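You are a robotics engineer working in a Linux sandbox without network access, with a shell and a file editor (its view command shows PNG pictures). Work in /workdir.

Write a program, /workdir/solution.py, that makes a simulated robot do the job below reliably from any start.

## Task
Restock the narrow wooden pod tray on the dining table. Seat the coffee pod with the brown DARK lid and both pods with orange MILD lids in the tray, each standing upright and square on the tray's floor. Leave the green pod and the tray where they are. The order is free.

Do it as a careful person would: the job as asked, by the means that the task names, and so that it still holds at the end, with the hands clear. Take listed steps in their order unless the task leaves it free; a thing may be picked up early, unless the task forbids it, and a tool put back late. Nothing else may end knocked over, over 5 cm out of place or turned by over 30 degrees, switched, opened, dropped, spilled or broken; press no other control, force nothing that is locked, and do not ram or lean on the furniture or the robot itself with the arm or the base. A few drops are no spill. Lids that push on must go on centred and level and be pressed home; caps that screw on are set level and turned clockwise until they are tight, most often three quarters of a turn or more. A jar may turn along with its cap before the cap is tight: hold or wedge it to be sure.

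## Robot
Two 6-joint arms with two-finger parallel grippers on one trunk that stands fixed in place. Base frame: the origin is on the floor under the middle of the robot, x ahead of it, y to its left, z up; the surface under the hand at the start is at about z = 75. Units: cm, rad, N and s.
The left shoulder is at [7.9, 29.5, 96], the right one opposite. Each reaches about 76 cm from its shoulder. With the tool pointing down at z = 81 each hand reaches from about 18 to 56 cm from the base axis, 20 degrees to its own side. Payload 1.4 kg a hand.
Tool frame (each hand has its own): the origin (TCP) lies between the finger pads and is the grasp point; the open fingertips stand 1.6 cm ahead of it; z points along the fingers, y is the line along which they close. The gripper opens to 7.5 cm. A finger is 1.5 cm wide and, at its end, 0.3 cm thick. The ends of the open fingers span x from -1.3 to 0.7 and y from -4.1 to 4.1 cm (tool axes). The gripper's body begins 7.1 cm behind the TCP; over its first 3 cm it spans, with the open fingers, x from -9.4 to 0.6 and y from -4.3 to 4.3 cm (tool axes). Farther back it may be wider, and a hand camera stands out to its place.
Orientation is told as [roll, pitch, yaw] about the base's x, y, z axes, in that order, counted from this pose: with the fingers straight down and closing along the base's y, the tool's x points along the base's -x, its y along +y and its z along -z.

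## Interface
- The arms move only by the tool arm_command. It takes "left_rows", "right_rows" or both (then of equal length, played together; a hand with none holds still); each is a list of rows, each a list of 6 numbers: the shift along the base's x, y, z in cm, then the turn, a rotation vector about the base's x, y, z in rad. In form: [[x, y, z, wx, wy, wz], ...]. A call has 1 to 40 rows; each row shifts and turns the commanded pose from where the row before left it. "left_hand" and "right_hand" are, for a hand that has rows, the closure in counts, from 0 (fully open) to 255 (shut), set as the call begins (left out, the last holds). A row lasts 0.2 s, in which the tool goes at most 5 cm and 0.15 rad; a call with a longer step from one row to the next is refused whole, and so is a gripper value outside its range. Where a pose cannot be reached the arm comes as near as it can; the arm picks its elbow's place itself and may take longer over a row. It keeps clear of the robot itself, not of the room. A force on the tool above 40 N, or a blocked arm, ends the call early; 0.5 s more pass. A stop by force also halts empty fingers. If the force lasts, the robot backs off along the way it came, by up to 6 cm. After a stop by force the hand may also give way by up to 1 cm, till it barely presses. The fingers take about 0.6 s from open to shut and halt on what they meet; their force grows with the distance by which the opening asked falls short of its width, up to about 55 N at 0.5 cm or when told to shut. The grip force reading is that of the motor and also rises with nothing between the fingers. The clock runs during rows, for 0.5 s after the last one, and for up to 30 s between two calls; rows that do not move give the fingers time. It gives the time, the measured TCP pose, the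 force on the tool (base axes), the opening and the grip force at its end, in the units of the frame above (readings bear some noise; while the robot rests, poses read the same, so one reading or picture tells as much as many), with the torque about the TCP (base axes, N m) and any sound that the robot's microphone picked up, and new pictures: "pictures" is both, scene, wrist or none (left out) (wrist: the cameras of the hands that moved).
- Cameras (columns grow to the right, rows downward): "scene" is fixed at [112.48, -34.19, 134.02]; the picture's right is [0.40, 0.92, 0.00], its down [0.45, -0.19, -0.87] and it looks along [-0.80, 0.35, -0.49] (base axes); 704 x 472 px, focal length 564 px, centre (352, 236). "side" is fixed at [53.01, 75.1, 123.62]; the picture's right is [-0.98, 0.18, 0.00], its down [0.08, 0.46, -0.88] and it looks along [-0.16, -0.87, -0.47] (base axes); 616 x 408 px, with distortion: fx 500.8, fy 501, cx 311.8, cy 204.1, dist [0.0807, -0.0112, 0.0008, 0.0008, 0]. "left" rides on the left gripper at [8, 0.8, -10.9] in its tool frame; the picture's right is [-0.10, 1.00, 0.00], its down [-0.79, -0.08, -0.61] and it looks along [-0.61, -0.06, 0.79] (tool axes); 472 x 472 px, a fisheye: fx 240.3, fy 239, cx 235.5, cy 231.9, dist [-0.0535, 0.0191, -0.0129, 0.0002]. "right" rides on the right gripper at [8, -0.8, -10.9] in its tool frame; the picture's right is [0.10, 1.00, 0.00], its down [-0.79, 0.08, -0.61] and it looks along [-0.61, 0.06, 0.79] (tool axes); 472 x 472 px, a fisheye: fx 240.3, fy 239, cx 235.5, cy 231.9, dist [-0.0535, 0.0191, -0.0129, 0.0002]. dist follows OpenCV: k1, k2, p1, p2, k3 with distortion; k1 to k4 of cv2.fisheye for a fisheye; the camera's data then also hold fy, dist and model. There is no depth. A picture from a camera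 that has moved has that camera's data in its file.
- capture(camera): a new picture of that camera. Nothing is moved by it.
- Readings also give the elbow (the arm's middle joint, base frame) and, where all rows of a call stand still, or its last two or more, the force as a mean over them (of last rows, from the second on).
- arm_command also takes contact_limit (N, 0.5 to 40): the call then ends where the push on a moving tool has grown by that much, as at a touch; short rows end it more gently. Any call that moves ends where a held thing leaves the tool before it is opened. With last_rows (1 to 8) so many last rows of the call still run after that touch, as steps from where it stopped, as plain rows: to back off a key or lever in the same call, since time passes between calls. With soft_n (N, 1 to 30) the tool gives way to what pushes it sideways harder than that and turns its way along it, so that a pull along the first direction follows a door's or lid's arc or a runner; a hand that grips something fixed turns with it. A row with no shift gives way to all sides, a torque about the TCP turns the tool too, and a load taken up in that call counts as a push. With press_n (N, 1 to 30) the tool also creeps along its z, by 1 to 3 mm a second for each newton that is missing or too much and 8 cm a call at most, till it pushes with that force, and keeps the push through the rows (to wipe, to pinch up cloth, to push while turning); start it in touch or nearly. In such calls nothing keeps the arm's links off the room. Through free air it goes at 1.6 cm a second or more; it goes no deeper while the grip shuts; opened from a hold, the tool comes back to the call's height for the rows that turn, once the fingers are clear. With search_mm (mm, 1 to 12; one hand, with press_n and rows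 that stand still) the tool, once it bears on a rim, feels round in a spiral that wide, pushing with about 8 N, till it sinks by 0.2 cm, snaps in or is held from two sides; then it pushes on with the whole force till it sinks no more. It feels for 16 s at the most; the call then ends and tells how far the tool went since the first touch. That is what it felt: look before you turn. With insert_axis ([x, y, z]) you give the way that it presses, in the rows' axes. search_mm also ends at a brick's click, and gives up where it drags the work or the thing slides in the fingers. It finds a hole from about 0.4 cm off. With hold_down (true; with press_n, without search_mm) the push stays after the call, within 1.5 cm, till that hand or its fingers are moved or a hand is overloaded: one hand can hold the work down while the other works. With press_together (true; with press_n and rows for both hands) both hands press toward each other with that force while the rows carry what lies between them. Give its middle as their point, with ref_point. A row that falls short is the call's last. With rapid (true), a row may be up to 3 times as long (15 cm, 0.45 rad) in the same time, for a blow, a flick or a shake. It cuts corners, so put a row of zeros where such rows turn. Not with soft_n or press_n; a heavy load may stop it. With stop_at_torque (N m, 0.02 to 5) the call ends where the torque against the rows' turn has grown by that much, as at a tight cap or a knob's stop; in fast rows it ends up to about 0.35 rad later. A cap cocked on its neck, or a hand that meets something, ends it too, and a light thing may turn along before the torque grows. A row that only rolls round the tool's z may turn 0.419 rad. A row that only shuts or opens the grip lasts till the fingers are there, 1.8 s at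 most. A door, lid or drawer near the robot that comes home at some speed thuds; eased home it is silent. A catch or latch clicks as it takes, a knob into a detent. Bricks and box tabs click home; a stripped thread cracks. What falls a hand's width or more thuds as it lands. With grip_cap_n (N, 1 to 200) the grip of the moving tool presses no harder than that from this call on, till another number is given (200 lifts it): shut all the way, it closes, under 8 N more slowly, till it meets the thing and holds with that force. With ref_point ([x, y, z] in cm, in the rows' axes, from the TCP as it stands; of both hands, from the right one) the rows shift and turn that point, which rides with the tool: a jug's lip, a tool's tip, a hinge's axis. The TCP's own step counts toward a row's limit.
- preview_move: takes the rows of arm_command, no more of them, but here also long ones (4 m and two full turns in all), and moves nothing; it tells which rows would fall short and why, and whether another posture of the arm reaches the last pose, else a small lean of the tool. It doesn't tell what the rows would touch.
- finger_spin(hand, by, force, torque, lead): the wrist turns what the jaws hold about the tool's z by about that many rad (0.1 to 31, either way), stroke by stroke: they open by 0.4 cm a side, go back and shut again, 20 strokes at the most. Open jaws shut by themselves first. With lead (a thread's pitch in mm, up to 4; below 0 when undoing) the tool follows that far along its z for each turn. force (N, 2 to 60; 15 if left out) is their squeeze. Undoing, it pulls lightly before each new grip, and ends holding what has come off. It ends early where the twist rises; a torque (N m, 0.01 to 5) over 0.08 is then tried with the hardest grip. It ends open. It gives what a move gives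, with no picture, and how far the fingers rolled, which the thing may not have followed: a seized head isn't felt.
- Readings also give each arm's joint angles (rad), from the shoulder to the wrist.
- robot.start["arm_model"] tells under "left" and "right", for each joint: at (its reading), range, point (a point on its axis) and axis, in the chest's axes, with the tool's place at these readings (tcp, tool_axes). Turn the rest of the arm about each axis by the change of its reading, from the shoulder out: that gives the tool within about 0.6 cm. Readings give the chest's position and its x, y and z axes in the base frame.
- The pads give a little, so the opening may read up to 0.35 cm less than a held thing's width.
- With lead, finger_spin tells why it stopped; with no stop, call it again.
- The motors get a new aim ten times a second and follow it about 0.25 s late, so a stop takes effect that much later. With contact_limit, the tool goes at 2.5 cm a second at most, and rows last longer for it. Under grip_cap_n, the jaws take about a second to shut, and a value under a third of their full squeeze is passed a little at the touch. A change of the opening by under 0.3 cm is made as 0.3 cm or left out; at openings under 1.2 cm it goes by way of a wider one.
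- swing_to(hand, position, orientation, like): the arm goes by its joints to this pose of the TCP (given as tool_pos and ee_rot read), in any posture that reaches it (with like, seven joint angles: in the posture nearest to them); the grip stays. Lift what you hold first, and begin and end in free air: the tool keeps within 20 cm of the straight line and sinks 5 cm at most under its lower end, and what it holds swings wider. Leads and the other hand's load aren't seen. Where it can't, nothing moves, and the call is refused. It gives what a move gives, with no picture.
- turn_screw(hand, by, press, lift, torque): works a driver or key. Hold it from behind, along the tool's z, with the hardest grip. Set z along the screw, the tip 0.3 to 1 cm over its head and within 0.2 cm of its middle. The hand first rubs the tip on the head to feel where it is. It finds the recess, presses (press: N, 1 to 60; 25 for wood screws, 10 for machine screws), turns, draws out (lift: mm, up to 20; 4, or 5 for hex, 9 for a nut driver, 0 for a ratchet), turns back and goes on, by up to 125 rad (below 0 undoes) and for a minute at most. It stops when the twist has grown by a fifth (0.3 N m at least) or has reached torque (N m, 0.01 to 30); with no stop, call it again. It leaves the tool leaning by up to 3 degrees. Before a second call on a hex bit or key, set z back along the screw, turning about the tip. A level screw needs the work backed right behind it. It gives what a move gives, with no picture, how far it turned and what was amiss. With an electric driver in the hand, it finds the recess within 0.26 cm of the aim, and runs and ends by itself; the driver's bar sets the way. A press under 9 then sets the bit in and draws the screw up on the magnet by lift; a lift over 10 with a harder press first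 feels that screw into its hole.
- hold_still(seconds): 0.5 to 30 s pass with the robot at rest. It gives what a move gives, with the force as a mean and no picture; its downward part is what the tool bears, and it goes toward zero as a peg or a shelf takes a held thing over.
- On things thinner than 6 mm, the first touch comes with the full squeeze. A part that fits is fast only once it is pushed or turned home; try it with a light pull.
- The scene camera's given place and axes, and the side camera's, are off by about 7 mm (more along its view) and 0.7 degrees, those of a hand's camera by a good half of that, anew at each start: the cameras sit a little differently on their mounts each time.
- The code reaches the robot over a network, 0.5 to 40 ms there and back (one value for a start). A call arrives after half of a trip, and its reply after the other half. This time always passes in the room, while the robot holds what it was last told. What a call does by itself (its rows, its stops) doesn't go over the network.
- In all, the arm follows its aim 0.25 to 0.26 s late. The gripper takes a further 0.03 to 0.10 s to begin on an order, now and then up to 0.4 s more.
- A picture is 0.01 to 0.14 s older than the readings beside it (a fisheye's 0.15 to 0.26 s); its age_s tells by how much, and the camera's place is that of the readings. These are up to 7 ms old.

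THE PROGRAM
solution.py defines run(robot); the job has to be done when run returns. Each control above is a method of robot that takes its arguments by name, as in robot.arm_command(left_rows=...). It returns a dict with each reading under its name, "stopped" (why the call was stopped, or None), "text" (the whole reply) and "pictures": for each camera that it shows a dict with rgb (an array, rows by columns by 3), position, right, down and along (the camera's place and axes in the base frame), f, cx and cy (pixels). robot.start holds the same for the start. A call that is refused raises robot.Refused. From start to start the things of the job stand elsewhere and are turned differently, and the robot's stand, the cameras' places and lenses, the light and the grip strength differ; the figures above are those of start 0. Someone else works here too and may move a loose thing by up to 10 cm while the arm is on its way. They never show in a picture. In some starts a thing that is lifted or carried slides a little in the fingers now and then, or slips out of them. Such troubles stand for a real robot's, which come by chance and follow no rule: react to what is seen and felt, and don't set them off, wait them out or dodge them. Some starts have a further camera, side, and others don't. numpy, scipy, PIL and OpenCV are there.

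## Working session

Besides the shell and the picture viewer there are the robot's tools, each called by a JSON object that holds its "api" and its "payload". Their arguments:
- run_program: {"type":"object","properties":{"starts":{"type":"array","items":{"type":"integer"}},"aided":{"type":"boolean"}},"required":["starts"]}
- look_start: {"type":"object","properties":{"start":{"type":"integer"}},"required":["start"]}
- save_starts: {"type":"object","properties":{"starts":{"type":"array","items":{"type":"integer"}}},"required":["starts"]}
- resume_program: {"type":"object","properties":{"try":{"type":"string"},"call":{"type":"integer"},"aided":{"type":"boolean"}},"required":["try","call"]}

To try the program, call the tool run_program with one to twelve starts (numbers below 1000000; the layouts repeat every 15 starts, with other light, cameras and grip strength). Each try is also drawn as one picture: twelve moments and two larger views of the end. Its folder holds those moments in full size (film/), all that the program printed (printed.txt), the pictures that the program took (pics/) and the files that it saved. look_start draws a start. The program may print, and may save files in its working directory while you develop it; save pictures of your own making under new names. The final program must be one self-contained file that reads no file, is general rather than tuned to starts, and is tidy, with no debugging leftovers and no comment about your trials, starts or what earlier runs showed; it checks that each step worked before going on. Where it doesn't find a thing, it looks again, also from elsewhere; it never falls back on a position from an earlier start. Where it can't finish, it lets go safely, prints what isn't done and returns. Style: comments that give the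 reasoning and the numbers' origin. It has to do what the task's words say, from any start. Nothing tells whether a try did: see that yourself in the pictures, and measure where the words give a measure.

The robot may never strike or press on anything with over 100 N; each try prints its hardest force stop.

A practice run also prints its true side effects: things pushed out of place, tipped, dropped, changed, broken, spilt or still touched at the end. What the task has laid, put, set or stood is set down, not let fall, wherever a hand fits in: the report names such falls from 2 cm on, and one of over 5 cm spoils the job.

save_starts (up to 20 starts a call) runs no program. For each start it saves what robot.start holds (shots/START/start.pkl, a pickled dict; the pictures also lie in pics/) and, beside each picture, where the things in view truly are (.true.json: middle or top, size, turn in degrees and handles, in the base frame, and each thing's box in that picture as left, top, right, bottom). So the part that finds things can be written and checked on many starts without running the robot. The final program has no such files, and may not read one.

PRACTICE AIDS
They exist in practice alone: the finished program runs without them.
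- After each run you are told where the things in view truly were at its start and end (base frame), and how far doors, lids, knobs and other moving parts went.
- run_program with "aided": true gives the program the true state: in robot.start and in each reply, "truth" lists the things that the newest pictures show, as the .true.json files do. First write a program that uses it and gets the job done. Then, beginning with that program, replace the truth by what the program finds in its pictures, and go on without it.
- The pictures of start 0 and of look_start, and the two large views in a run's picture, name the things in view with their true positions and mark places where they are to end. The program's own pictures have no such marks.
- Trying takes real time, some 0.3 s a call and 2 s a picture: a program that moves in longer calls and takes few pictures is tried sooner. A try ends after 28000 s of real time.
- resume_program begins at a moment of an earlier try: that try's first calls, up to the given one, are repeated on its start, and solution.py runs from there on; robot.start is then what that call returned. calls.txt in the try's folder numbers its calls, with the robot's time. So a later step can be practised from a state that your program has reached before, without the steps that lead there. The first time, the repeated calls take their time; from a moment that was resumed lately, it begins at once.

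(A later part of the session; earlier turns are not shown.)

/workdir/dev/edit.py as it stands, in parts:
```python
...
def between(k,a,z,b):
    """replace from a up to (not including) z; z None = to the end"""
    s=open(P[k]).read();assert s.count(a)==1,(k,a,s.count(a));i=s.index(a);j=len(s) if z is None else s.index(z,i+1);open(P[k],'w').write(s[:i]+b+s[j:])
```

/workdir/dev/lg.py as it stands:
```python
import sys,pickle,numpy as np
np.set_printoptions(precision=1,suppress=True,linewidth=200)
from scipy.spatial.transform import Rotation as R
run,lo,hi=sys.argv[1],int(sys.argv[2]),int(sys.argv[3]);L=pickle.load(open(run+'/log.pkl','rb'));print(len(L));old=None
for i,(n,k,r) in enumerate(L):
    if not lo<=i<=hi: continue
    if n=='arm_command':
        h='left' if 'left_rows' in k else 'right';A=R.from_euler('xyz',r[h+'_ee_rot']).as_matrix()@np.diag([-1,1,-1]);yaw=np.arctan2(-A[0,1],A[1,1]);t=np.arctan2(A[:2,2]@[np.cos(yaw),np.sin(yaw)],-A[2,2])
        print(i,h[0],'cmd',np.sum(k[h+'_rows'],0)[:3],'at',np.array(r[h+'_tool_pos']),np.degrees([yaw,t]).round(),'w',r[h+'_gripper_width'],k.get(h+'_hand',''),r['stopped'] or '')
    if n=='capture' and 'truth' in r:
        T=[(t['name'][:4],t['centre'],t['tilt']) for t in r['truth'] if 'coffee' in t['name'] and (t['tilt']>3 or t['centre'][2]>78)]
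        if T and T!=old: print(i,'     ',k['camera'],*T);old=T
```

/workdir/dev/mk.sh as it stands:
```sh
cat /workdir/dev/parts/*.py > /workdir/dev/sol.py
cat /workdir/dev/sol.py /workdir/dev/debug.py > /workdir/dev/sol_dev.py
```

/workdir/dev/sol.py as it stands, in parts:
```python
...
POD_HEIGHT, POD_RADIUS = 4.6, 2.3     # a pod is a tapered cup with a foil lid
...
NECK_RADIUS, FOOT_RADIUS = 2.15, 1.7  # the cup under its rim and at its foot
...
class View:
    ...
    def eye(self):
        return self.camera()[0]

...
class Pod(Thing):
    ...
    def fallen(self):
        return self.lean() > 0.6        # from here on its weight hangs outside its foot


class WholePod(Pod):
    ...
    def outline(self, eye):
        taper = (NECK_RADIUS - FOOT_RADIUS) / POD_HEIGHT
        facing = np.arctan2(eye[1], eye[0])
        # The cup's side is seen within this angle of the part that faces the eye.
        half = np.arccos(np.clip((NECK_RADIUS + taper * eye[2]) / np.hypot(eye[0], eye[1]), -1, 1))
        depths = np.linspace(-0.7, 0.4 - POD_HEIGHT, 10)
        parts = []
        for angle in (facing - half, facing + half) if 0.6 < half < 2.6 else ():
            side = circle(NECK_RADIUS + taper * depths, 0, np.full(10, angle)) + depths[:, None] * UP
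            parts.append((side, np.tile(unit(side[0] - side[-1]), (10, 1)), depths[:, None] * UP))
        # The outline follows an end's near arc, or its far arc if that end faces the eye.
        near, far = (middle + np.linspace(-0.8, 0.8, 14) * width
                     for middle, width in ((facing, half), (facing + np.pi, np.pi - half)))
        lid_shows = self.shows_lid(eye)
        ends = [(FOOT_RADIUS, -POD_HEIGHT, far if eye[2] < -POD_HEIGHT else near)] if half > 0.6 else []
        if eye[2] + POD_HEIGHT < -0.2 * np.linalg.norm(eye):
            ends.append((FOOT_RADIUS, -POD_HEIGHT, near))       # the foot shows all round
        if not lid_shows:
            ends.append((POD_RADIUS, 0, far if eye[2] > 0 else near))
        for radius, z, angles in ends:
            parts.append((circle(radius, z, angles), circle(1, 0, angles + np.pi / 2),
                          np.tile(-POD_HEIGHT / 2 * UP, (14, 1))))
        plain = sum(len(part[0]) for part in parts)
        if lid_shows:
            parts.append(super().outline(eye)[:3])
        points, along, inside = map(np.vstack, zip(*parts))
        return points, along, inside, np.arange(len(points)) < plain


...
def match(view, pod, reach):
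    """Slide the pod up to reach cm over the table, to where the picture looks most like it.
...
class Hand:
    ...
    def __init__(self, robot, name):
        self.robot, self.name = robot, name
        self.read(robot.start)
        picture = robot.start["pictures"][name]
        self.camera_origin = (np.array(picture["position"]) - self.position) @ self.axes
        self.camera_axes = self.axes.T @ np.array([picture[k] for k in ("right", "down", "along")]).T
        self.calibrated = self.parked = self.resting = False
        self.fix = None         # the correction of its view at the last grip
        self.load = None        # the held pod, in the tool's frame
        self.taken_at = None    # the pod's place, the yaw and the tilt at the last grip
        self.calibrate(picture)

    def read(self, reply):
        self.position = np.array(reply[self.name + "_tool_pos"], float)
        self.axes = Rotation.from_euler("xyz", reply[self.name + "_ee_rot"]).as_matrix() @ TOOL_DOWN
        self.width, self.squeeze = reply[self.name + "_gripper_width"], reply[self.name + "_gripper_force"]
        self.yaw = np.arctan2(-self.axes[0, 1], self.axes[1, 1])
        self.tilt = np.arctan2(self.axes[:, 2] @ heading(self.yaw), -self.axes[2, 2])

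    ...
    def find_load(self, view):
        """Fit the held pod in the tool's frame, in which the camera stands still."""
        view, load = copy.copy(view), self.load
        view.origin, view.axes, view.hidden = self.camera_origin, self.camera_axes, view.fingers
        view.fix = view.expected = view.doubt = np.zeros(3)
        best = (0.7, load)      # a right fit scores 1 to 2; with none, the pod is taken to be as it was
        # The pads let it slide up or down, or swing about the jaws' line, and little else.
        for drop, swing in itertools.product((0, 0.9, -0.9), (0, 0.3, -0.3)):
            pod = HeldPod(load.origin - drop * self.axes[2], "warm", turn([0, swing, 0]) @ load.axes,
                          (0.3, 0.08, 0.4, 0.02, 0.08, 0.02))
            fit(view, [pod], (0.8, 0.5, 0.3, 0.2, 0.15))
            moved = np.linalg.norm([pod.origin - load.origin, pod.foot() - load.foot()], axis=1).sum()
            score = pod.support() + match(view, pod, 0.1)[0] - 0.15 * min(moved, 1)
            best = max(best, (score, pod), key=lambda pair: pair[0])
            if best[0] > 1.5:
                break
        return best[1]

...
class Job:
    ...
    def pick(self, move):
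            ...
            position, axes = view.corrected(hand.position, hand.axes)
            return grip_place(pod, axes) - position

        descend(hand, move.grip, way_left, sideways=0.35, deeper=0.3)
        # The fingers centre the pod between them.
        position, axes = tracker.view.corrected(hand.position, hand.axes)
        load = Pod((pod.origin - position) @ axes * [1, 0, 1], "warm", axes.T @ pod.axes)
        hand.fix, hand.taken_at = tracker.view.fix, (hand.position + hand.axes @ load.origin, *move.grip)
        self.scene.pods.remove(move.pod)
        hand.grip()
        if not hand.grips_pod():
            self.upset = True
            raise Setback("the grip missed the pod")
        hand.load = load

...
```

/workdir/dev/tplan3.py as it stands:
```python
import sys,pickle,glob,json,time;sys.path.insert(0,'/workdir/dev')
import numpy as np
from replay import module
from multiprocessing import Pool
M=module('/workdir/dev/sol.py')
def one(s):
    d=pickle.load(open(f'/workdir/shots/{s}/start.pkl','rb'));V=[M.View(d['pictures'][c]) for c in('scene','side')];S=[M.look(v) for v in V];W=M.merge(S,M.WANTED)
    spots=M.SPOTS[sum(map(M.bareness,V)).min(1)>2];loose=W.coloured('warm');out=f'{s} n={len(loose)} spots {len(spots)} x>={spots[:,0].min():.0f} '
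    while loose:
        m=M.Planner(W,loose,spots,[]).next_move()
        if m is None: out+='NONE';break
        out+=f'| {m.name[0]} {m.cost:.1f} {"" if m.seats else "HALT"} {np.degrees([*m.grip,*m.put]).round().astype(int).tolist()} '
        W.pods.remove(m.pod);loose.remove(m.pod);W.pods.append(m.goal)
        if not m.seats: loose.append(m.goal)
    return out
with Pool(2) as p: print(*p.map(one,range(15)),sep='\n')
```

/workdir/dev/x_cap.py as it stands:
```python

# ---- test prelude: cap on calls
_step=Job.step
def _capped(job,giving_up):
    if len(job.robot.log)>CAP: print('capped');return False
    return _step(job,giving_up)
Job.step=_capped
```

```bash
cd /workdir; python3 - <<'E'
import sys;sys.path.insert(0,'dev');from edit import *
between('T','        ends = [(FOOT_RADIUS, -POD_HEIGHT, far if','        for radius, z, angles in ends:','''        foot_faces, foot_shows = eye[2] < -POD_HEIGHT, eye[2] + POD_HEIGHT < -0.2 * np.linalg.norm(eye)
        ends = [(FOOT_RADIUS, -POD_HEIGHT, far)] if foot_faces else []
        if half > 0.6 and (foot_shows or not foot_faces):
            ends.append((FOOT_RADIUS, -POD_HEIGHT, near))
        if half > 0.6 and not lid_shows:
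            ends.append((POD_RADIUS, 0, far if eye[2] > 0 else near))
''')
sub('H','''        self.taken_at = None    # the pod's place, the yaw and the tilt at the last grip
''','''        self.taken_at = None    # the pod's place, the yaw and the tilt at the last grip
        self.top_heavy = False  # that pod had fallen over
''')
sub('H','''        for drop, swing in itertools.product((0, 0.9, -0.9), (0, 0.3, -0.3)):
''','''        changes = list(itertools.product((0, 0.9, -0.9), (0, 0.3, -0.3)))
        if self.top_heavy:      # its own weight may swing it right round
            changes += [(0, s * swing) for swing in np.arange(0.6, 3.1, 0.3) for s in (1, -1)]
        for drop, swing in changes:
''')
sub('H','''match(view, pod, 0.1)[0] - 0.15 * min(moved, 1)
''','''match(view, pod, 0.1)[0] - 0.15 * min(moved, 1) - 0.25 * (abs(swing) > 0.5)
''')
sub('J','''        self.scene.pods.remove(move.pod)
''','''        hand.top_heavy = pod.fallen()
        self.scene.pods.remove(move.pod)
''')
E
sh dev/mk.sh; OMP_NUM_THREADS=1 timeout 500 python3 dev/theld4.py; (time timeout 280 python3 dev/tplan3.py) 2>&1 | cut -c1-170; awk 'length>118' dev/sol.py
```

```text
261 true tilt [177] [(0.95, 0, 0.0, [1.1, 1.6], 174), (0.93, -0.9, 0.3, [1.1, 1.7], 155), (0.89, -0.9, 0.0, [0.8, 1.7], 177)]
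264 true tilt [31] [(1.47, 0, 1.2, [1.0, 1.5], 27), (1.47, 0.9, 1.2, [0.9, 1.7], 27), (1.46, -0.9, 1.2, [1.0, 1.4], 27)]
268 true tilt [] [(1.45, 0, 1.2, [0.9, 1.5], 26), (1.44, 0.9, 1.2, [0.8, 1.7], 25), (1.41, -0.9, 1.2, [1.0, 1.4], 26)]
279 true tilt [84] [(1.3, 0.9, 0.3, [0.8, 2.2], 80), (1.14, 0, 0.3, [1.2, 1.8], 78), (1.04, 0.9, 0.0, [0.4, 2.5], 93)]
209 true tilt [179] [(1.11, 0, -0.3, [-1.9, 1.8], 178), (1.08, 0.9, 0.0, [-2.3, 2.4], 179), (0.98, -0.9, 0.0, [-1.3, 1.2], 178)]
213 true tilt [95] [(1.27, 0, 0.0, [-1.7, 1.8], 96), (1.2, 0.9, 0.0, [-1.6, 2.2], 100), (1.09, 0.9, 0.3, [-1.0, 2.5], 108)]
216 true tilt [95] [(1.29, 0.9, 0.3, [-1.0, 2.5], 107), (1.28, 0.9, 0.0, [-1.5, 2.2], 99), (1.26, 0, 0.0, [-1.7, 1.8], 95)]
219 true tilt [95] [(1.07, 0, 0.0, [-1.8, 1.8], 95), (1.05, 0.9, 0.0, [-1.6, 2.1], 98), (1.04, 0.9, 0.3, [-0.9, 2.5], 108)]
244 true tilt [91] [(1.3, 0.9, 0.0, [-1.6, 2.0], 100), (1.21, 0.9, 0.3, [-1.1, 2.5], 109), (0.91, -0.9, 2.7, [-2.2, 1.7], 102)]
0 n=3 spots 14 x>=38 | r 0.2  [15, 15, 38, 15] | l 0.9  [0, 30, -38, 30] | l 0.2  [-15, 10, -38, 10] 
1 n=3 spots 15 x>=38 | r 0.3  [0, 10, 30, 10] | l 0.1  [-22, 10, -30, 10] | l 0.3  [-22, 20, -45, 20] 
2 n=3 spots 9 x>=44 | l 0.3  [-30, 20, -45, 20] | l 1.6  [-22, 40, -30, 40] | r 0.2  [15, 15, 30, 15] 
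3 n=3 spots 16 x>=32 | r 0.4  [15, 15, 30, 15] | l 0.2  [-15, 10, -45, 10] | l 0.1  [-30, 15, -38, 15] 
4 n=3 spots 9 x>=32 | l 0.2  [-15, 10, -38, 10] | r 0.1  [15, 10, 30, 10] | l 0.9  [-15, 30, -45, 30] 
5 n=3 spots 19 x>=38 | l 2.8  [-45, 45, -53, 45] | l 2.9  [-22, 50, -38, 50] | r 0.3  [0, 20, 22, 20] 
6 n=3 spots 21 x>=32 | l 0.4  [7, 20, -15, 20] | r 0.6  [60, 25, 30, 25] | l 0.9  [-82, 25, -60, 25] 
7 n=3 spots 22 x>=38 | l 1.2  [-45, 35, -22, 35] | l 0.4  [7, 20, -7, 20] | l 1.0  [-15, 30, -53, 30] 
8 n=3 spots 23 x>=38 | r 0.9  [7, 30, 22, 30] | l 1.7  [-22, 40, -38, 40] | l 0.9  [-7, 30, -38, 30] 
9 n=3 spots 11 x>=38 | l 2.2  [-22, 45, -22, 45] | r 0.9  [0, 30, 22, 30] | r 1.8  [38, 40, 45, 40] 
10 n=3 spots 8 x>=44 | l 5.8  [-30, 55, -45, 55] | l 0.4  [-22, 20, -45, 20] | r 0.4  [60, 10, 30, 10] 
11 n=3 spots 25 x>=32 | l 0.7  [-22, 25, -60, 25] | r 0.1  [38, 10, 22, 10] | r 0.4  [-38, 5, 22, 5] 
12 n=3 spots 9 x>=38 | l 0.1  [-30, 10, -45, 10] | r 0.1  [22, 10, 38, 10] | l 0.4  [-7, 20, -22, 20] 
13 n=3 spots 17 x>=38 | l 0.1  [-38, 10, -45, 10] | r 0.2  [22, 10, 38, 10] | l 0.3  [-15, 20, -30, 20] 
14 n=3 spots 10 x>=44 | r 0.3  [0, 10, 38, 10] | l 1.2  [-15, 35, -22, 35] | l 0.6  [-22, 25, -15, 25] 

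real	0m42.306s
user	1m16.663s
sys	0m4.747s
```

```bash
cd /workdir; cp dev/sol.py solution.py; cp dev/sol.py dev/sol_020.py; python3 -m pyflakes solution.py 2>&1 | head; python3 -c "import ast;ast.parse(open('solution.py').read())"
```

```text
python3.13: No module named pyflakes
```

{"api": "run_program", "payload": {"starts": [120,122,125,126,127,128,129,130,131,132,133,134]}}

```text
start 120: the program ran to its end; ended at 208 s after 179 calls; force stops 0; side effects: none; picture: runs/020_start120/film.png
truly, at the start (base frame, cm): dark coffee pod middle [39.2, -18.3, 77.3], turned -20.0 degrees; pod tray top [44.9, 2.5, 75.5], turned -26.0 degrees; mild coffee pod middle [41.5, 21.5, 77.3], turned -37.0 degrees; mild coffee pod middle [62.9, 27.3, 77.3], turned 20.0 degrees; pod tray middle [44.9, 2.5, 76.0], turned -26.0 degrees
truly, at the end (base frame, cm): dark coffee pod middle [38.0, 5.9, 77.8], turned 10.0 degrees; pod tray top [44.9, 2.5, 75.5], turned -26.0 degrees; mild coffee pod middle [44.9, 2.4, 77.8], turned -60.0 degrees; mild coffee pod middle [52.1, -1.2, 77.8], turned -24.0 degrees; decaf coffee pod middle [60.0, -11.8, 77.3], turned 90.0 degrees; pod tray middle [44.9, 2.5, 76.0], turned -26.0 degrees
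Done: all three pods stand in the tray.

start 122: the program ran to its end; ended at 199 s after 175 calls; force stops 0; side effects: none; picture: runs/020_start122/film.png
truly, at the start (base frame, cm): dark coffee pod middle [46.1, -19.3, 77.3], turned -151.0 degrees; pod tray top [49.7, -5.0, 75.5], turned -171.0 degrees; mild coffee pod middle [44.8, 8.6, 77.3], turned -21.0 degrees; mild coffee pod middle [61.1, 8.1, 77.3], turned -127.0 degrees; pod tray middle [49.7, -5.0, 76.0], turned -171.0 degrees
truly, at the end (base frame, cm): dark coffee pod middle [57.8, -3.6, 77.8], turned -126.0 degrees; pod tray top [49.7, -5.0, 75.5], turned -171.0 degrees; mild coffee pod middle [41.9, -6.4, 77.8], turned -36.0 degrees; mild coffee pod middle [49.8, -5.3, 77.8], turned -126.0 degrees; decaf coffee pod middle [60.0, -23.6, 77.3], turned 90.0 degrees; pod tray middle [49.7, -5.0, 76.0], turned -171.0 degrees
Done: all three pods stand in the tray.

start 125: the program ran to its end; ended at 206 s after 180 calls; force stops 0; side effects: none; picture: runs/020_start125/film.png
truly, at the start (base frame, cm): dark coffee pod middle [59.7, -31.8, 77.3], turned -43.0 degrees; pod tray top [49.3, -14.5, 75.5], turned 51.0 degrees; mild coffee pod middle [65.1, 13.1, 77.3], turned -134.0 degrees; mild coffee pod middle [65.6, 4.8, 77.3], turned 131.0 degrees; pod tray middle [49.3, -14.5, 76.0], turned 51.0 degrees
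truly, at the end (base frame, cm): dark coffee pod middle [49.6, -14.4, 77.8], turned -21.0 degrees; pod tray top [49.3, -14.5, 75.5], turned 51.0 degrees; mild coffee pod middle [54.4, -8.4, 77.8], turned -125.0 degrees; mild coffee pod middle [44.4, -20.5, 77.8], turned 101.0 degrees; pod tray middle [49.3, -14.5, 76.0], turned 51.0 degrees; decaf coffee pod middle [65.2, -23.0, 77.3], turned 90.0 degrees
Done: all three pods stand in the tray.

start 126: the program ran to its end; ended at 192 s after 170 calls; force stops 0; side effects: none; picture: runs/020_start126/film.png
truly, at the start (base frame, cm): dark coffee pod middle [25.7, -14.9, 77.3], turned -43.0 degrees; pod tray top [54.4, 5.9, 75.5], turned -96.0 degrees; mild coffee pod middle [36.1, 16.0, 77.3], turned -82.0 degrees; mild coffee pod middle [49.8, 34.8, 77.3], turned -49.0 degrees; decaf coffee pod middle [50.0, -11.5, 77.3], turned 90.0 degrees; pod tray middle [54.4, 5.9, 76.0], turned -96.0 degrees
truly, at the end (base frame, cm): dark coffee pod middle [54.9, 6.0, 77.8], turned -26.0 degrees; pod tray top [54.4, 5.9, 75.5], turned -96.0 degrees; mild coffee pod middle [54.0, -1.8, 77.8], turned -111.0 degrees; mild coffee pod middle [55.3, 13.5, 77.8], turned -71.0 degrees; decaf coffee pod middle [50.0, -11.5, 77.3], turned 90.0 degrees
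Done: all three pods stand in the tray.

start 127: the program ran to its end; ended at 184 s after 169 calls; force stops 0; side effects: none; picture: runs/020_start127/film.png
truly, at the start (base frame, cm): dark coffee pod middle [42.8, -3.8, 77.3], turned -132.0 degrees; pod tray top [58.7, 15.0, 75.5], turned 94.0 degrees; mild coffee pod middle [33.4, 34.1, 77.3], turned -93.0 degrees; mild coffee pod middle [48.9, 17.9, 77.3], turned 47.0 degrees; pod tray middle [58.7, 15.0, 76.0], turned 94.0 degrees; decaf coffee pod middle [55.0, -7.6, 77.3], turned 90.0 degrees
truly, at the end (base frame, cm): dark coffee pod middle [59.6, 7.2, 77.8], turned -103.0 degrees; pod tray top [58.7, 15.0, 75.5], turned 94.0 degrees; mild coffee pod middle [58.2, 22.7, 77.8], turned -114.0 degrees; mild coffee pod middle [59.0, 15.0, 77.8], turned 18.0 degrees; pod tray middle [58.7, 15.0, 76.0], turned 94.0 degrees; decaf coffee pod middle [55.0, -7.6, 77.3], turned 90.0 degrees
Setback: the pod has moved
Done: all three pods stand in the tray.

start 128: the program ran to its end; ended at 222 s after 203 calls; force stops 0; side effects: none; picture: runs/020_start128/film.png
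truly, at the start (base frame, cm): dark coffee pod middle [55.0, -22.4, 77.3], turned -19.0 degrees; pod tray top [52.2, -3.6, 75.5], turned 162.0 degrees; mild coffee pod middle [62.1, 21.2, 77.3], turned 53.0 degrees; mild coffee pod middle [63.5, 9.5, 77.3], turned -103.0 degrees; pod tray middle [52.2, -3.6, 76.0], turned 162.0 degrees
truly, at the end (base frame, cm): dark coffee pod middle [60.0, -5.8, 77.8], turned -4.0 degrees; pod tray top [52.2, -3.6, 75.5], turned 162.0 degrees; mild coffee pod middle [52.4, -4.1, 77.8], turned 22.0 degrees; mild coffee pod middle [45.2, -1.5, 77.8], turned -117.0 degrees; decaf coffee pod middle [63.7, -18.0, 77.3], turned 90.0 degrees
Setback: the pod has moved
Done: all three pods stand in the tray.

start 129: the program ran to its end; ended at 183 s after 173 calls; force stops 0; side effects: none; picture: runs/020_start129/film.png
truly, at the start (base frame, cm): dark coffee pod middle [41.2, -26.7, 77.3], turned -87.0 degrees; pod tray top [59.6, -3.5, 75.5], turned 76.0 degrees; mild coffee pod middle [35.5, -4.2, 77.3], turned -168.0 degrees; mild coffee pod middle [47.5, 14.8, 77.3], turned -179.0 degrees; decaf coffee pod middle [55.0, -29.9, 77.3], turned 90.0 degrees; pod tray middle [59.6, -3.5, 76.0], turned 76.0 degrees
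truly, at the end (base frame, cm): dark coffee pod middle [58.1, -10.7, 77.8], turned -72.0 degrees; pod tray top [59.6, -3.5, 75.5], turned 76.0 degrees; mild coffee pod middle [59.9, -3.4, 77.8], turned -154.0 degrees; mild coffee pod middle [61.5, 4.1, 77.8], turned -178.0 degrees; decaf coffee pod middle [55.0, -29.9, 77.3], turned 90.0 degrees
Done: all three pods stand in the tray.

start 130: the program ran to its end; ended at 204 s after 178 calls; force stops 0; side effects: none; picture: runs/020_start130/film.png
truly, at the start (base frame, cm): dark coffee pod middle [37.3, -17.6, 77.3], turned 21.0 degrees; pod tray top [47.7, -9.1, 75.5], turned 180.0 degrees; mild coffee pod middle [48.4, 14.1, 77.3], turned 155.0 degrees; mild coffee pod middle [66.5, -3.1, 77.3], turned 59.0 degrees; pod tray middle [47.7, -9.1, 76.0], turned 180.0 degrees; decaf coffee pod middle [60.0, -26.5, 77.3], turned 90.0 degrees
truly, at the end (base frame, cm): dark coffee pod middle [47.7, -9.3, 77.8], turned -9.0 degrees; pod tray top [47.7, -9.1, 75.5], turned 180.0 degrees; mild coffee pod middle [40.1, -9.4, 77.8], turned 125.0 degrees; mild coffee pod middle [55.7, -9.1, 77.8], turned 44.0 degrees; decaf coffee pod middle [60.0, -26.5, 77.3], turned 90.0 degrees; pod tray middle [47.7, -9.1, 76.0], turned 180.0 degrees
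Done: all three pods stand in the tray.

start 131: the program ran to its end; ended at 239 s after 195 calls; force stops 0; side effects: none; picture: runs/020_start131/film.png
truly, at the start (base frame, cm): dark coffee pod middle [26.2, -33.0, 77.3], turned -50.0 degrees; pod tray top [38.9, -14.1, 75.5], turned 5.0 degrees; mild coffee pod middle [41.7, -2.4, 77.3], turned 20.0 degrees; mild coffee pod middle [55.5, 7.9, 77.3], turned 111.0 degrees; decaf coffee pod middle [50.0, -32.5, 77.3], turned 90.0 degrees; pod tray middle [38.9, -14.1, 76.0], turned 5.0 degrees
truly, at the end (base frame, cm): dark coffee pod middle [38.9, -13.9, 77.8], turned 18.0 degrees; pod tray top [38.9, -14.1, 75.5], turned 5.0 degrees; mild coffee pod middle [46.8, -13.5, 77.8], turned 8.0 degrees; mild coffee pod middle [31.4, -15.1, 77.8], turned 73.0 degrees; decaf coffee pod middle [50.0, -32.5, 77.3], turned 90.0 degrees; pod tray middle [38.9, -14.1, 76.0], turned 5.0 degrees
Setback: the pod has moved
Done: all three pods stand in the tray.

start 132: the program ran to its end; ended at 206 s after 168 calls; force stops 0; side effects: none; picture: runs/020_start132/film.png
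truly, at the start (base frame, cm): dark coffee pod middle [36.4, -18.1, 77.3], turned 76.0 degrees; pod tray top [42.2, -3.7, 75.5], turned 18.0 degrees; mild coffee pod middle [42.0, 9.5, 77.3], turned -147.0 degrees; mild coffee pod middle [56.5, 20.6, 77.3], turned 135.0 degrees; pod tray middle [42.2, -3.7, 76.0], turned 18.0 degrees; decaf coffee pod middle [55.0, -19.4, 77.3], turned 90.0 degrees
truly, at the end (base frame, cm): dark coffee pod middle [35.0, -6.0, 77.8], turned 91.0 degrees; pod tray top [42.2, -3.7, 75.5], turned 18.0 degrees; mild coffee pod middle [49.6, -1.1, 77.8], turned -154.0 degrees; mild coffee pod middle [42.5, -3.9, 77.8], turned 97.0 degrees; decaf coffee pod middle [55.0, -19.4, 77.3], turned 90.0 degrees; pod tray middle [42.2, -3.7, 76.0], turned 18.0 degrees
Done: all three pods stand in the tray.

start 133: the program ran to its end; ended at 189 s after 164 calls; force stops 0; side effects: none; picture: runs/020_start133/film.png
truly, at the start (base frame, cm): dark coffee pod middle [35.6, -18.2, 77.3], turned -46.0 degrees; pod tray top [42.3, 1.3, 75.5], turned -2.0 degrees; mild coffee pod middle [30.3, 12.2, 77.3], turned 109.0 degrees; mild coffee pod middle [44.5, 21.5, 77.3], turned -167.0 degrees; pod tray middle [42.3, 1.3, 76.0], turned -2.0 degrees; decaf coffee pod middle [55.0, -18.0, 77.3], turned 90.0 degrees
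truly, at the end (base frame, cm): dark coffee pod middle [42.1, 1.4, 77.8], turned -31.0 degrees; pod tray top [42.3, 1.3, 75.5], turned -2.0 degrees; mild coffee pod middle [34.5, 1.3, 77.8], turned 102.0 degrees; mild coffee pod middle [50.4, 0.7, 77.8], turned 178.0 degrees; decaf coffee pod middle [55.0, -18.0, 77.3], turned 90.0 degrees; pod tray middle [42.3, 1.3, 76.0], turned -2.0 degrees
Done: all three pods stand in the tray.

start 134: the program ran to its end; ended at 195 s after 175 calls; force stops 0; side effects: none; picture: runs/020_start134/film.png
truly, at the start (base frame, cm): dark coffee pod middle [46.5, -29.1, 77.3], turned 109.0 degrees; pod tray top [53.1, 1.0, 75.5], turned 22.0 degrees; mild coffee pod middle [40.3, 17.6, 77.3], turned -53.0 degrees; mild coffee pod middle [57.2, 20.1, 77.3], turned -22.0 degrees; pod tray middle [53.1, 1.0, 76.0], turned 22.0 degrees; decaf coffee pod middle [57.4, -18.0, 77.3], turned 90.0 degrees
truly, at the end (base frame, cm): dark coffee pod middle [45.9, -1.6, 77.8], turned 139.0 degrees; pod tray top [53.1, 1.0, 75.5], turned 22.0 degrees; mild coffee pod middle [51.8, 0.1, 77.8], turned -61.0 degrees; mild coffee pod middle [60.6, 3.8, 77.8], turned -30.0 degrees; decaf coffee pod middle [57.4, -18.0, 77.3], turned 90.0 degrees
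Done: all three pods stand in the tray.
```

```bash
cd /workdir; cat dev/ends.py; python3 dev/ends.py 020
```

```text
import sys, glob, cv2, numpy as np
ims=[]
for d in sorted(glob.glob(f'runs/{sys.argv[1]}_start*')):
    im=cv2.imread(d+'/film.png')[600:1000,20:620]
    im=cv2.resize(im,(450,300),interpolation=cv2.INTER_AREA)
    cv2.putText(im,d.split('start')[1],(5,25),0,0.9,(0,255,255),2); ims.append(im)
while len(ims)%3: ims.append(ims[0]*0)
cv2.imwrite('dev/m0.png',np.vstack([np.hstack(ims[i:i+3]) for i in range(0,len(ims),3)]))
```

View /workdir/dev/m0.png

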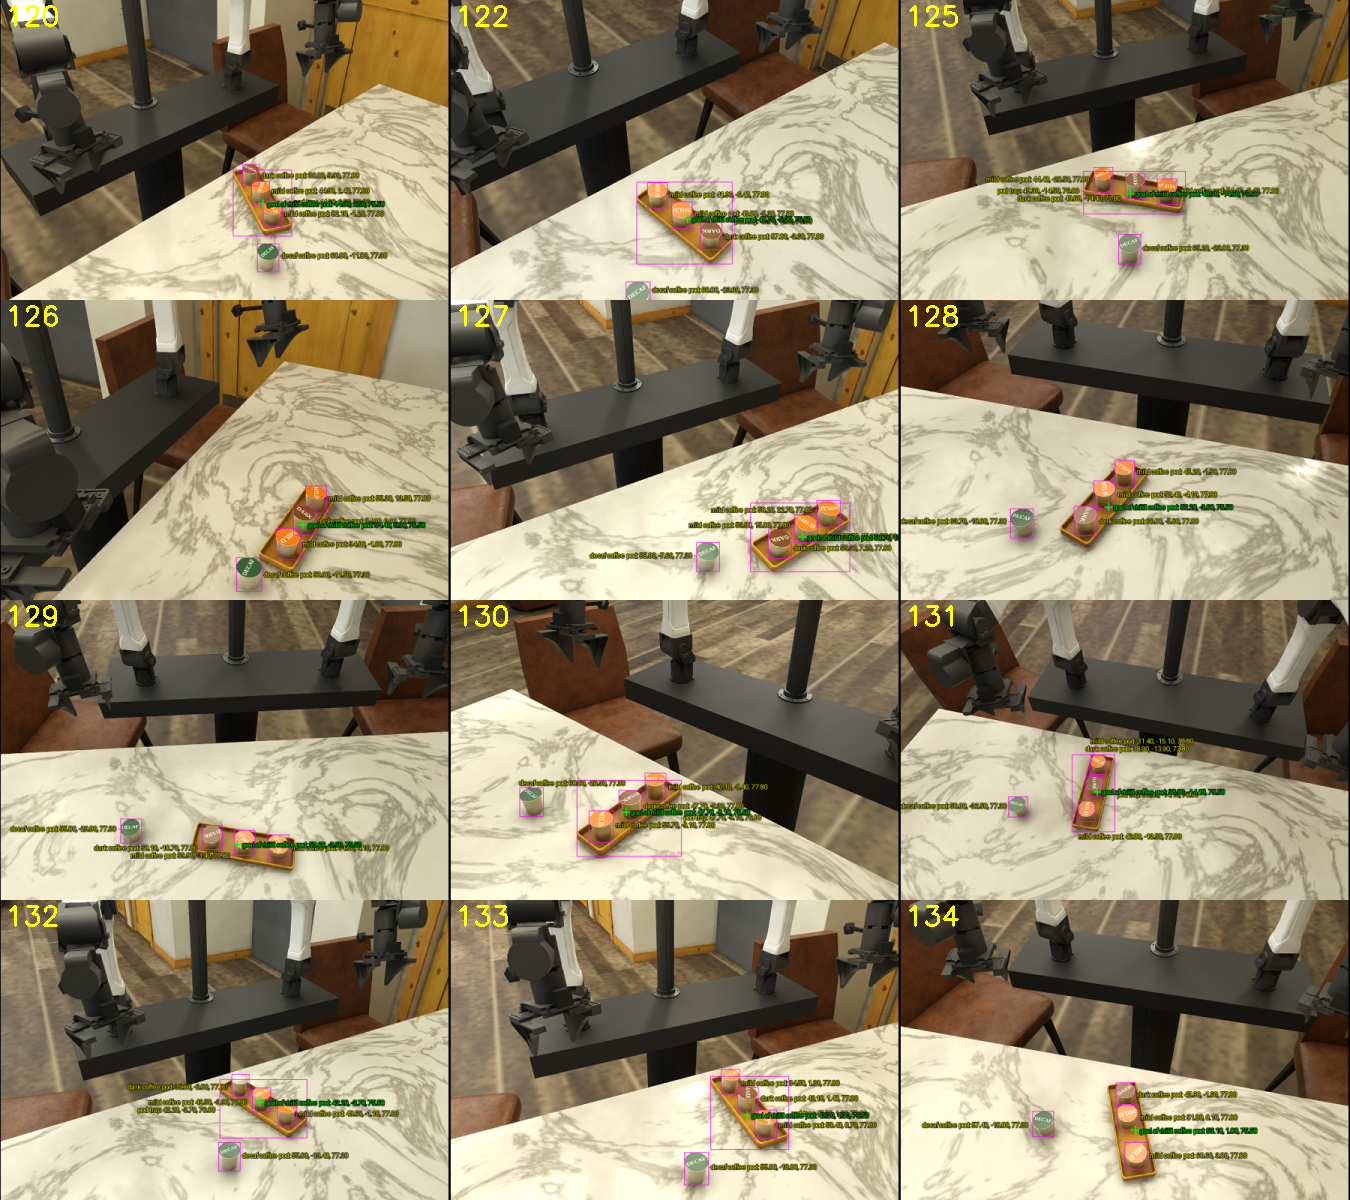

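```bash
cd /workdir; (cat dev/sol_dev.py; echo "CAP=470"; cat dev/x_slip3.py dev/x_cap.py) > solution.py; python3 -c "import ast;ast.parse(open('solution.py').read())"
```

```text
(no output)
```

{"api": "run_program", "payload": {"starts": [107,110,113,116,136,138,139,142,145,147], "aided": true}}

```text
start 107: the program ran to its end; ended at 300 s after 218 calls; force stops 0; side effects: none; picture: runs/021_start107/film.png
truly, at the start (base frame, cm): dark coffee pod middle [46.1, -19.3, 77.3], turned -151.0 degrees; pod tray top [49.7, -5.0, 75.5], turned -171.0 degrees; mild coffee pod middle [44.8, 8.6, 77.3], turned -21.0 degrees; mild coffee pod middle [61.1, 8.1, 77.3], turned -127.0 degrees; pod tray middle [49.7, -5.0, 76.0], turned -171.0 degrees
truly, at the end (base frame, cm): dark coffee pod middle [49.6, -4.8, 77.8], turned -136.0 degrees; pod tray top [49.7, -5.0, 75.5], turned -171.0 degrees; mild coffee pod middle [42.2, -6.1, 77.8], turned -32.0 degrees; mild coffee pod middle [58.1, -3.4, 77.5], turned 73.0 degrees; decaf coffee pod middle [60.0, -23.6, 77.3], turned 90.0 degrees; pod tray middle [49.7, -5.0, 76.0], turned -171.0 degrees
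Setback: the pod has moved
dropped 1 [([8.5, 1.6, 2.5], 82)]
Setback: the pod slipped out
Not done: 2 of the three pods were seen standing in the tray.
A pod that is not seated lies at x = 59, y = -4.

start 110: the program ran to its end; ended at 430 s after 291 calls; force stops 0; side effects: none; picture: runs/021_start110/film.png
truly, at the start (base frame, cm): dark coffee pod middle [59.7, -31.8, 77.3], turned -43.0 degrees; pod tray top [49.3, -14.5, 75.5], turned 51.0 degrees; mild coffee pod middle [65.1, 13.1, 77.3], turned -134.0 degrees; mild coffee pod middle [65.6, 4.8, 77.3], turned 131.0 degrees; pod tray middle [49.3, -14.5, 76.0], turned 51.0 degrees
truly, at the end (base frame, cm): dark coffee pod middle [44.7, -20.6, 77.8], turned -29.0 degrees; pod tray top [49.3, -14.5, 75.5], turned 51.0 degrees; mild coffee pod middle [63.3, 20.2, 77.3], turned 122.0 degrees; mild coffee pod middle [54.5, -8.7, 77.8], turned 114.0 degrees; pod tray middle [49.3, -14.5, 76.0], turned 51.0 degrees; decaf coffee pod middle [65.2, -23.0, 77.3], turned 90.0 degrees
dropped 0 [([35.7, 10.9, 2.3], 180), ([29.5, -3.0, 2.3], 0)]
Setback: the pod slipped out
Setback: the pod has moved
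Not done: 2 of the three pods were seen standing in the tray.

start 113: the program ran to its end; ended at 758 s after 420 calls; force stops 0; side effects: none; picture: runs/021_start113/film.png
truly, at the start (base frame, cm): dark coffee pod middle [55.0, -22.4, 77.3], turned -19.0 degrees; pod tray top [52.2, -3.6, 75.5], turned 162.0 degrees; mild coffee pod middle [62.1, 21.2, 77.3], turned 53.0 degrees; mild coffee pod middle [63.5, 9.5, 77.3], turned -103.0 degrees; pod tray middle [52.2, -3.6, 76.0], turned 162.0 degrees
truly, at the end (base frame, cm): dark coffee pod middle [59.8, -6.0, 77.8], turned -4.0 degrees; pod tray top [52.2, -3.6, 75.5], turned 162.0 degrees; mild coffee pod middle [52.4, -3.9, 77.8], turned -10.0 degrees; mild coffee pod middle [45.1, -1.3, 77.8], turned -115.0 degrees; decaf coffee pod middle [63.7, -18.0, 77.3], turned 90.0 degrees
Setback: the pod has moved
dropped 1 [([-5.1, -10.9, 2.3], 180)]
Setback: the pod slipped out
Setback: the looks at the pod do not agree
Done: all three pods stand in the tray.

start 116: the program ran to its end; ended at 586 s after 357 calls; force stops 0; side effects: none; picture: runs/021_start116/film.png
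truly, at the start (base frame, cm): dark coffee pod middle [26.2, -33.0, 77.3], turned -50.0 degrees; pod tray top [38.9, -14.1, 75.5], turned 5.0 degrees; mild coffee pod middle [41.7, -2.4, 77.3], turned 20.0 degrees; mild coffee pod middle [55.5, 7.9, 77.3], turned 111.0 degrees; pod tray middle [38.9, -14.1, 76.0], turned 5.0 degrees; decaf coffee pod middle [50.0, -32.5, 77.3], turned 90.0 degrees
truly, at the end (base frame, cm): dark coffee pod middle [39.3, -14.0, 77.8], turned -33.0 degrees; pod tray top [38.9, -14.1, 75.5], turned 5.0 degrees; mild coffee pod middle [47.0, -13.3, 77.8], turned 5.0 degrees; mild coffee pod middle [31.3, -14.7, 77.8], turned 73.0 degrees; decaf coffee pod middle [50.0, -32.5, 77.3], turned 90.0 degrees; pod tray middle [38.9, -14.1, 76.0], turned 5.0 degrees
dropped 2 [([-17.7, -12.8, 2.3], 180)]
Setback: the pod slipped out
Done: all three pods stand in the tray.

start 136: the program ran to its end; ended at 310 s after 221 calls; force stops 0; side effects: pod on the floor; picture: runs/021_start136/film.png
truly, at the start (base frame, cm): dark coffee pod middle [35.0, -27.9, 77.3], turned 159.0 degrees; pod tray top [44.7, 2.8, 75.5], turned -83.0 degrees; mild coffee pod middle [35.3, 16.8, 77.3], turned 88.0 degrees; mild coffee pod middle [55.7, 13.4, 77.3], turned -61.0 degrees; decaf coffee pod middle [46.7, -18.0, 77.3], turned 90.0 degrees; pod tray middle [44.7, 2.8, 76.0], turned -83.0 degrees
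truly, at the end (base frame, cm): dark coffee pod middle [45.9, -5.0, 77.8], turned -169.0 degrees; pod tray top [44.7, 2.8, 75.5], turned -83.0 degrees; mild coffee pod middle [31.3, 3.7, 2.0], turned 46.0 degrees; mild coffee pod middle [43.9, 10.3, 77.8], turned -67.0 degrees; decaf coffee pod middle [46.7, -18.0, 77.3], turned 90.0 degrees; pod tray middle [44.7, 2.8, 76.0], turned -83.0 degrees
Setback: the pod has moved
dropped 1 [([3.5, 13.8, -73.0], 82)]
Setback: the pod slipped out
Not done: 2 of the three pods were seen standing in the tray.

start 138: the program ran to its end; ended at 642 s after 420 calls; force stops 0; side effects: none; picture: runs/021_start138/film.png
truly, at the start (base frame, cm): dark coffee pod middle [32.2, -23.2, 77.3], turned -86.0 degrees; pod tray top [44.1, -2.2, 75.5], turned 157.0 degrees; mild coffee pod middle [42.3, 23.0, 77.3], turned 14.0 degrees; mild coffee pod middle [44.3, 9.7, 77.3], turned -85.0 degrees; decaf coffee pod middle [45.1, -18.0, 77.3], turned 90.0 degrees; pod tray middle [44.1, -2.2, 76.0], turned 157.0 degrees
truly, at the end (base frame, cm): dark coffee pod middle [51.7, -5.1, 77.8], turned -80.0 degrees; pod tray top [44.1, -2.2, 75.5], turned 157.0 degrees; mild coffee pod middle [44.0, -2.3, 77.8], turned 11.0 degrees; mild coffee pod middle [36.8, 0.7, 77.8], turned -107.0 degrees; decaf coffee pod middle [45.1, -18.8, 77.3], turned 92.0 degrees; pod tray middle [44.1, -2.2, 76.0], turned 157.0 degrees
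dropped 1 [([-6.1, 10.0, 2.0], 82)]
Setback: the pod slipped out
Setback: the pod has moved
Done: all three pods stand in the tray.

start 139: the program ran to its end; ended at 521 s after 340 calls; force stops 0; side effects: pod on the floor; picture: runs/021_start139/film.png
truly, at the start (base frame, cm): dark coffee pod middle [42.5, -18.0, 77.3], turned 16.0 degrees; pod tray top [40.3, -0.2, 75.5], turned -47.0 degrees; mild coffee pod middle [41.0, 21.7, 77.3], turned -178.0 degrees; mild coffee pod middle [61.6, 15.4, 77.3], turned -149.0 degrees; pod tray middle [40.3, -0.2, 76.0], turned -47.0 degrees; decaf coffee pod middle [55.0, -21.8, 77.3], turned 90.0 degrees
truly, at the end (base frame, cm): pod tray top [40.3, -0.2, 75.5], turned -47.0 degrees; mild coffee pod middle [35.0, 5.5, 77.8], turned 160.0 degrees; mild coffee pod middle [40.7, -0.3, 77.8], turned -171.0 degrees; decaf coffee pod middle [55.0, -21.8, 77.3], turned 90.0 degrees; pod tray middle [40.3, -0.2, 76.0], turned -47.0 degrees
Setback: the pod has moved
dropped 0 []
Setback: the pod slipped out
Setback: the pod is not where it was
Setback: the pod is not where it was
Not done: 2 of the three pods were seen standing in the tray.

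start 142: the program ran to its end; ended at 197 s after 164 calls; force stops 0; side effects: none; picture: runs/021_start142/film.png
truly, at the start (base frame, cm): dark coffee pod middle [42.8, -3.8, 77.3], turned -132.0 degrees; pod tray top [58.7, 15.0, 75.5], turned 94.0 degrees; mild coffee pod middle [33.4, 34.1, 77.3], turned -93.0 degrees; mild coffee pod middle [48.9, 17.9, 77.3], turned 47.0 degrees; pod tray middle [58.7, 15.0, 76.0], turned 94.0 degrees; decaf coffee pod middle [55.0, -7.6, 77.3], turned 90.0 degrees
truly, at the end (base frame, cm): dark coffee pod middle [59.7, 7.2, 77.8], turned -110.0 degrees; pod tray top [58.7, 15.0, 75.5], turned 94.0 degrees; mild coffee pod middle [58.5, 23.2, 77.8], turned -108.0 degrees; mild coffee pod middle [58.8, 15.5, 77.5], turned 133.0 degrees; pod tray middle [58.7, 15.0, 76.0], turned 94.0 degrees; decaf coffee pod middle [55.0, -7.6, 77.3], turned 90.0 degrees
dropped 2 [([1.2, 0.0, 2.5], 82)]
Setback: the pod slipped out
Not done: 2 of the three pods were seen standing in the tray.
A pod that is not seated lies at x = 58, y = 16.

start 145: the program ran to its end; ended at 679 s after 418 calls; force stops 0; side effects: none; picture: runs/021_start145/film.png
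truly, at the start (base frame, cm): dark coffee pod middle [37.3, -17.6, 77.3], turned 21.0 degrees; pod tray top [47.7, -9.1, 75.5], turned 180.0 degrees; mild coffee pod middle [48.4, 14.1, 77.3], turned 155.0 degrees; mild coffee pod middle [66.5, -3.1, 77.3], turned 59.0 degrees; pod tray middle [47.7, -9.1, 76.0], turned 180.0 degrees; decaf coffee pod middle [60.0, -26.5, 77.3], turned 90.0 degrees
truly, at the end (base frame, cm): dark coffee pod middle [40.1, -9.0, 77.8], turned -13.0 degrees; pod tray top [47.7, -9.1, 75.5], turned 180.0 degrees; mild coffee pod middle [47.9, -9.1, 77.8], turned -59.0 degrees; mild coffee pod middle [55.8, -9.4, 77.8], turned 51.0 degrees; decaf coffee pod middle [60.0, -26.5, 77.3], turned 90.0 degrees; pod tray middle [47.7, -9.1, 76.0], turned 180.0 degrees
dropped 1 [([8.3, -14.6, 2.0], 82)]
Setback: the pod slipped out
Setback: the pod has moved
Done: all three pods stand in the tray.

start 147: the program ran to its end; ended at 1114 s after 478 calls; force stops 0; side effects: none; picture: runs/021_start147/film.png
truly, at the start (base frame, cm): dark coffee pod middle [36.4, -18.1, 77.3], turned 76.0 degrees; pod tray top [42.2, -3.7, 75.5], turned 18.0 degrees; mild coffee pod middle [42.0, 9.5, 77.3], turned -147.0 degrees; mild coffee pod middle [56.5, 20.6, 77.3], turned 135.0 degrees; pod tray middle [42.2, -3.7, 76.0], turned 18.0 degrees; decaf coffee pod middle [55.0, -19.4, 77.3], turned 90.0 degrees
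truly, at the end (base frame, cm): dark coffee pod middle [34.8, -5.9, 77.8], turned 96.0 degrees; pod tray top [42.2, -3.7, 75.5], turned 18.0 degrees; mild coffee pod middle [44.0, -3.1, 77.8], turned -161.0 degrees; mild coffee pod middle [37.1, 17.3, 77.3], turned 76.0 degrees; pod tray middle [42.2, -3.7, 76.0], turned 18.0 degrees; decaf coffee pod middle [55.0, -19.4, 77.3], turned 90.0 degrees
dropped 0 [([5.7, 15.9, 2.3], 180)]
Setback: the pod slipped out
Setback: the left arm was stopped (stopped in row 7 (left hand): the held thing left the tool; the commanded pose is now the measured one)
Setback: seen from close by, the pod cannot be taken this way
Setback: the looks at the pod do not agree
Setback: the looks at the pod do not agree
capped
Not done: 2 of the three pods were seen standing in the tray.
A pod that is not seated lies at x = 38, y = 18.
```

```bash
cd /workdir; cp dev/sol_020.py solution.py
```

```text
(no output)
```

```bash
cd /workdir; for d in runs/0*_start*; do if grep -q -E "slipped out|left the tool" $d/printed.txt 2>/dev/null; then if ! grep -q -E "_slip|DROP_AT|def _drop" $d/solution.py; then echo "natural: $d: $(grep -E 'slipped out|left the tool|one:' $d/printed.txt | cut -c1-90 | tr '\n' '|')"; fi; fi; done; ls -d runs/0*_start* | cut -c6-8 | uniq -c | tr '\n' ' '; echo; python3 dev/lg.py runs/021_start110 0 330 | cut -c1-130 | grep -v -E "at \[ ?(3[234]|4[12789])\.[0-9 ]+ +-?[0-9. ]+ +9[789]" | awk '{print}' | sed -n '1,30p;70,110p'
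```

```text
natural: runs/007_start44: Setback: the right arm was stopped (stopped in row 8 (right hand): the held thing left the|Not done: 2 of the three pods were seen standing in the tray.|
natural: runs/017_start75: Setback: the left arm was stopped (stopped in row 7 (left hand): the held thing left the t|Setback: the left arm was stopped (stopped in row 5 (left hand): the held thing left the t|Not done: 2 of the three pods were seen standing in the tray.|
      1 002      12 003       2 004       2 005       4 006      12 007       1 008       1 009       2 010       6 011       4 012       4 013       1 014       2 015      12 016      12 017      12 018      10 019      12 020      10 021 
286
9 l cmd [ 32.7 -25.1  -9.2] at [65.6 13.2 89.3] [-45.  45.] w 7.49  
13 l cmd [-0.1  0.2 -5.3] at [65.7 13.1 84.6] [-45.  46.] w 7.49  
16 l cmd [-0.2  0.3 -3.4] at [65.7 13.3 81.2] [-45.  45.] w 7.49  
19 l cmd [-0.2  0.3 -1.9] at [65.4 13.5 79.2] [-45.  45.] w 7.49  
22 l cmd [ 0.1  0.2 -1.4] at [65.3 13.7 77.4] [-45.  44.] w 7.49  
25 l cmd [ 0.3 -0.1  0.5] at [65.6 13.7 77.5] [-45.  45.] w 7.49  
28 l cmd [-0.  -0.1  0.3] at [65.5 13.7 77.2] [-45.  45.] w 7.49  
31 l cmd [ 0.2 -0.2  0.6] at [65.3 13.7 77.3] [-45.  45.] w 7.49  
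34 l cmd [ 0.3 -0.2  0.6] at [65.8 13.5 78. ] [-45.  45.] w 7.49  
37 l cmd [0. 0. 0.] at [65.8 13.4 78.2] [-45.  45.] w 4.39 255 
38 l cmd [0.  0.  9.1] at [65.8 13.3 86.3] [-45.  44.] w 4.39  
41       left ('mild', [63.3, 20.2, 77.3], 180)
42 l cmd [0. 0. 0.] at [66.  13.4 88.2] [-45.  46.] w 6.19 44 
43 l cmd [0. 0. 0.] at [66.  13.4 88.2] [-45.  46.] w 7.49 0 
62 l cmd [ 9.9 13.6  0.3] at [43.8 35.5 98.3] [-51.   6.] w 7.49  
74 r cmd [ 10.  -14.    0.3] at [ 44.  -35.8  98. ] [51.  6.] w 7.49  
78 l cmd [ 37.2 -30.8  -8.9] at [70.4  7.5 90. ] [-22.  56.] w 7.49  
82 l cmd [ 1.3 -0.4 -6.3] at [71.7  6.9 83.4] [-22.  55.] w 7.49  
85 l cmd [-0.   0.2 -4.4] at [71.6  7.  79. ] [-22.  55.] w 7.49  
88 l cmd [ 0.1  0.2 -1.5] at [71.6  7.2 77.5] [-22.  55.] w 7.49  
91 l cmd [0. 0. 0.] at [71.9  7.2 77.6] [-22.  56.] w 4.36 255 
92 l cmd [-0.8  0.3  9.4] at [71.   7.5 85.3] [-23.  55.] w 4.36  
94       left ('mild', [63.3, 20.2, 77.3], 180) ('mild', [69.6, 7.0, 84.9], 1)
95 l cmd [-23.  -10.8   0.7] at [48. -3. 86.] [-37.  54.] w 4.36  
97       left ('mild', [63.3, 20.2, 77.3], 180) ('mild', [46.9, -3.2, 85.6], 1)
99 l cmd [ 7.3 -5.3  1.9] at [55.2 -8.4 89.1] [-37.  56.] w 4.36  
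101       left ('mild', [63.3, 20.2, 77.3], 180) ('mild', [53.9, -9.0, 88.7], 1)
102 l cmd [ 0.1  0.5 -4.2] at [55.4 -8.3 85.5] [-38.  56.] w 4.36  
104       left ('mild', [63.3, 20.2, 77.3], 180) ('mild', [54.1, -8.8, 85.2], 0)
232 r cmd [ 10.1 -13.9   0.5] at [ 43.9 -35.7  98.4] [51.  6.] w 7.49  
236 r cmd [13.2 18.3 -9. ] at [ 46.3 -19.8  89.1] [44.  1.] w 7.49  
240 r cmd [-0.6  0.5 -4.1] at [ 45.5 -19.4  84.3] [38.  4.] w 7.49  
243 r cmd [ 0.3  0.1 -3.9] at [ 46.1 -19.2  81.6] [38.  6.] w 7.49  
246 r cmd [-0.3 -0.4 -2.5] at [ 46.  -19.4  78.9] [37.  6.] w 7.49  
249 r cmd [0.  0.  9.8] at [ 45.5 -19.5  87.8] [37.  4.] w 7.49  
270 l cmd [ 9.9 13.8  0.5] at [44.  35.6 98.4] [-50.   6.] w 7.45  
282 r cmd [  9.8 -14.    0.6] at [ 43.9 -35.7  98.3] [51.  6.] w 7.49  
```

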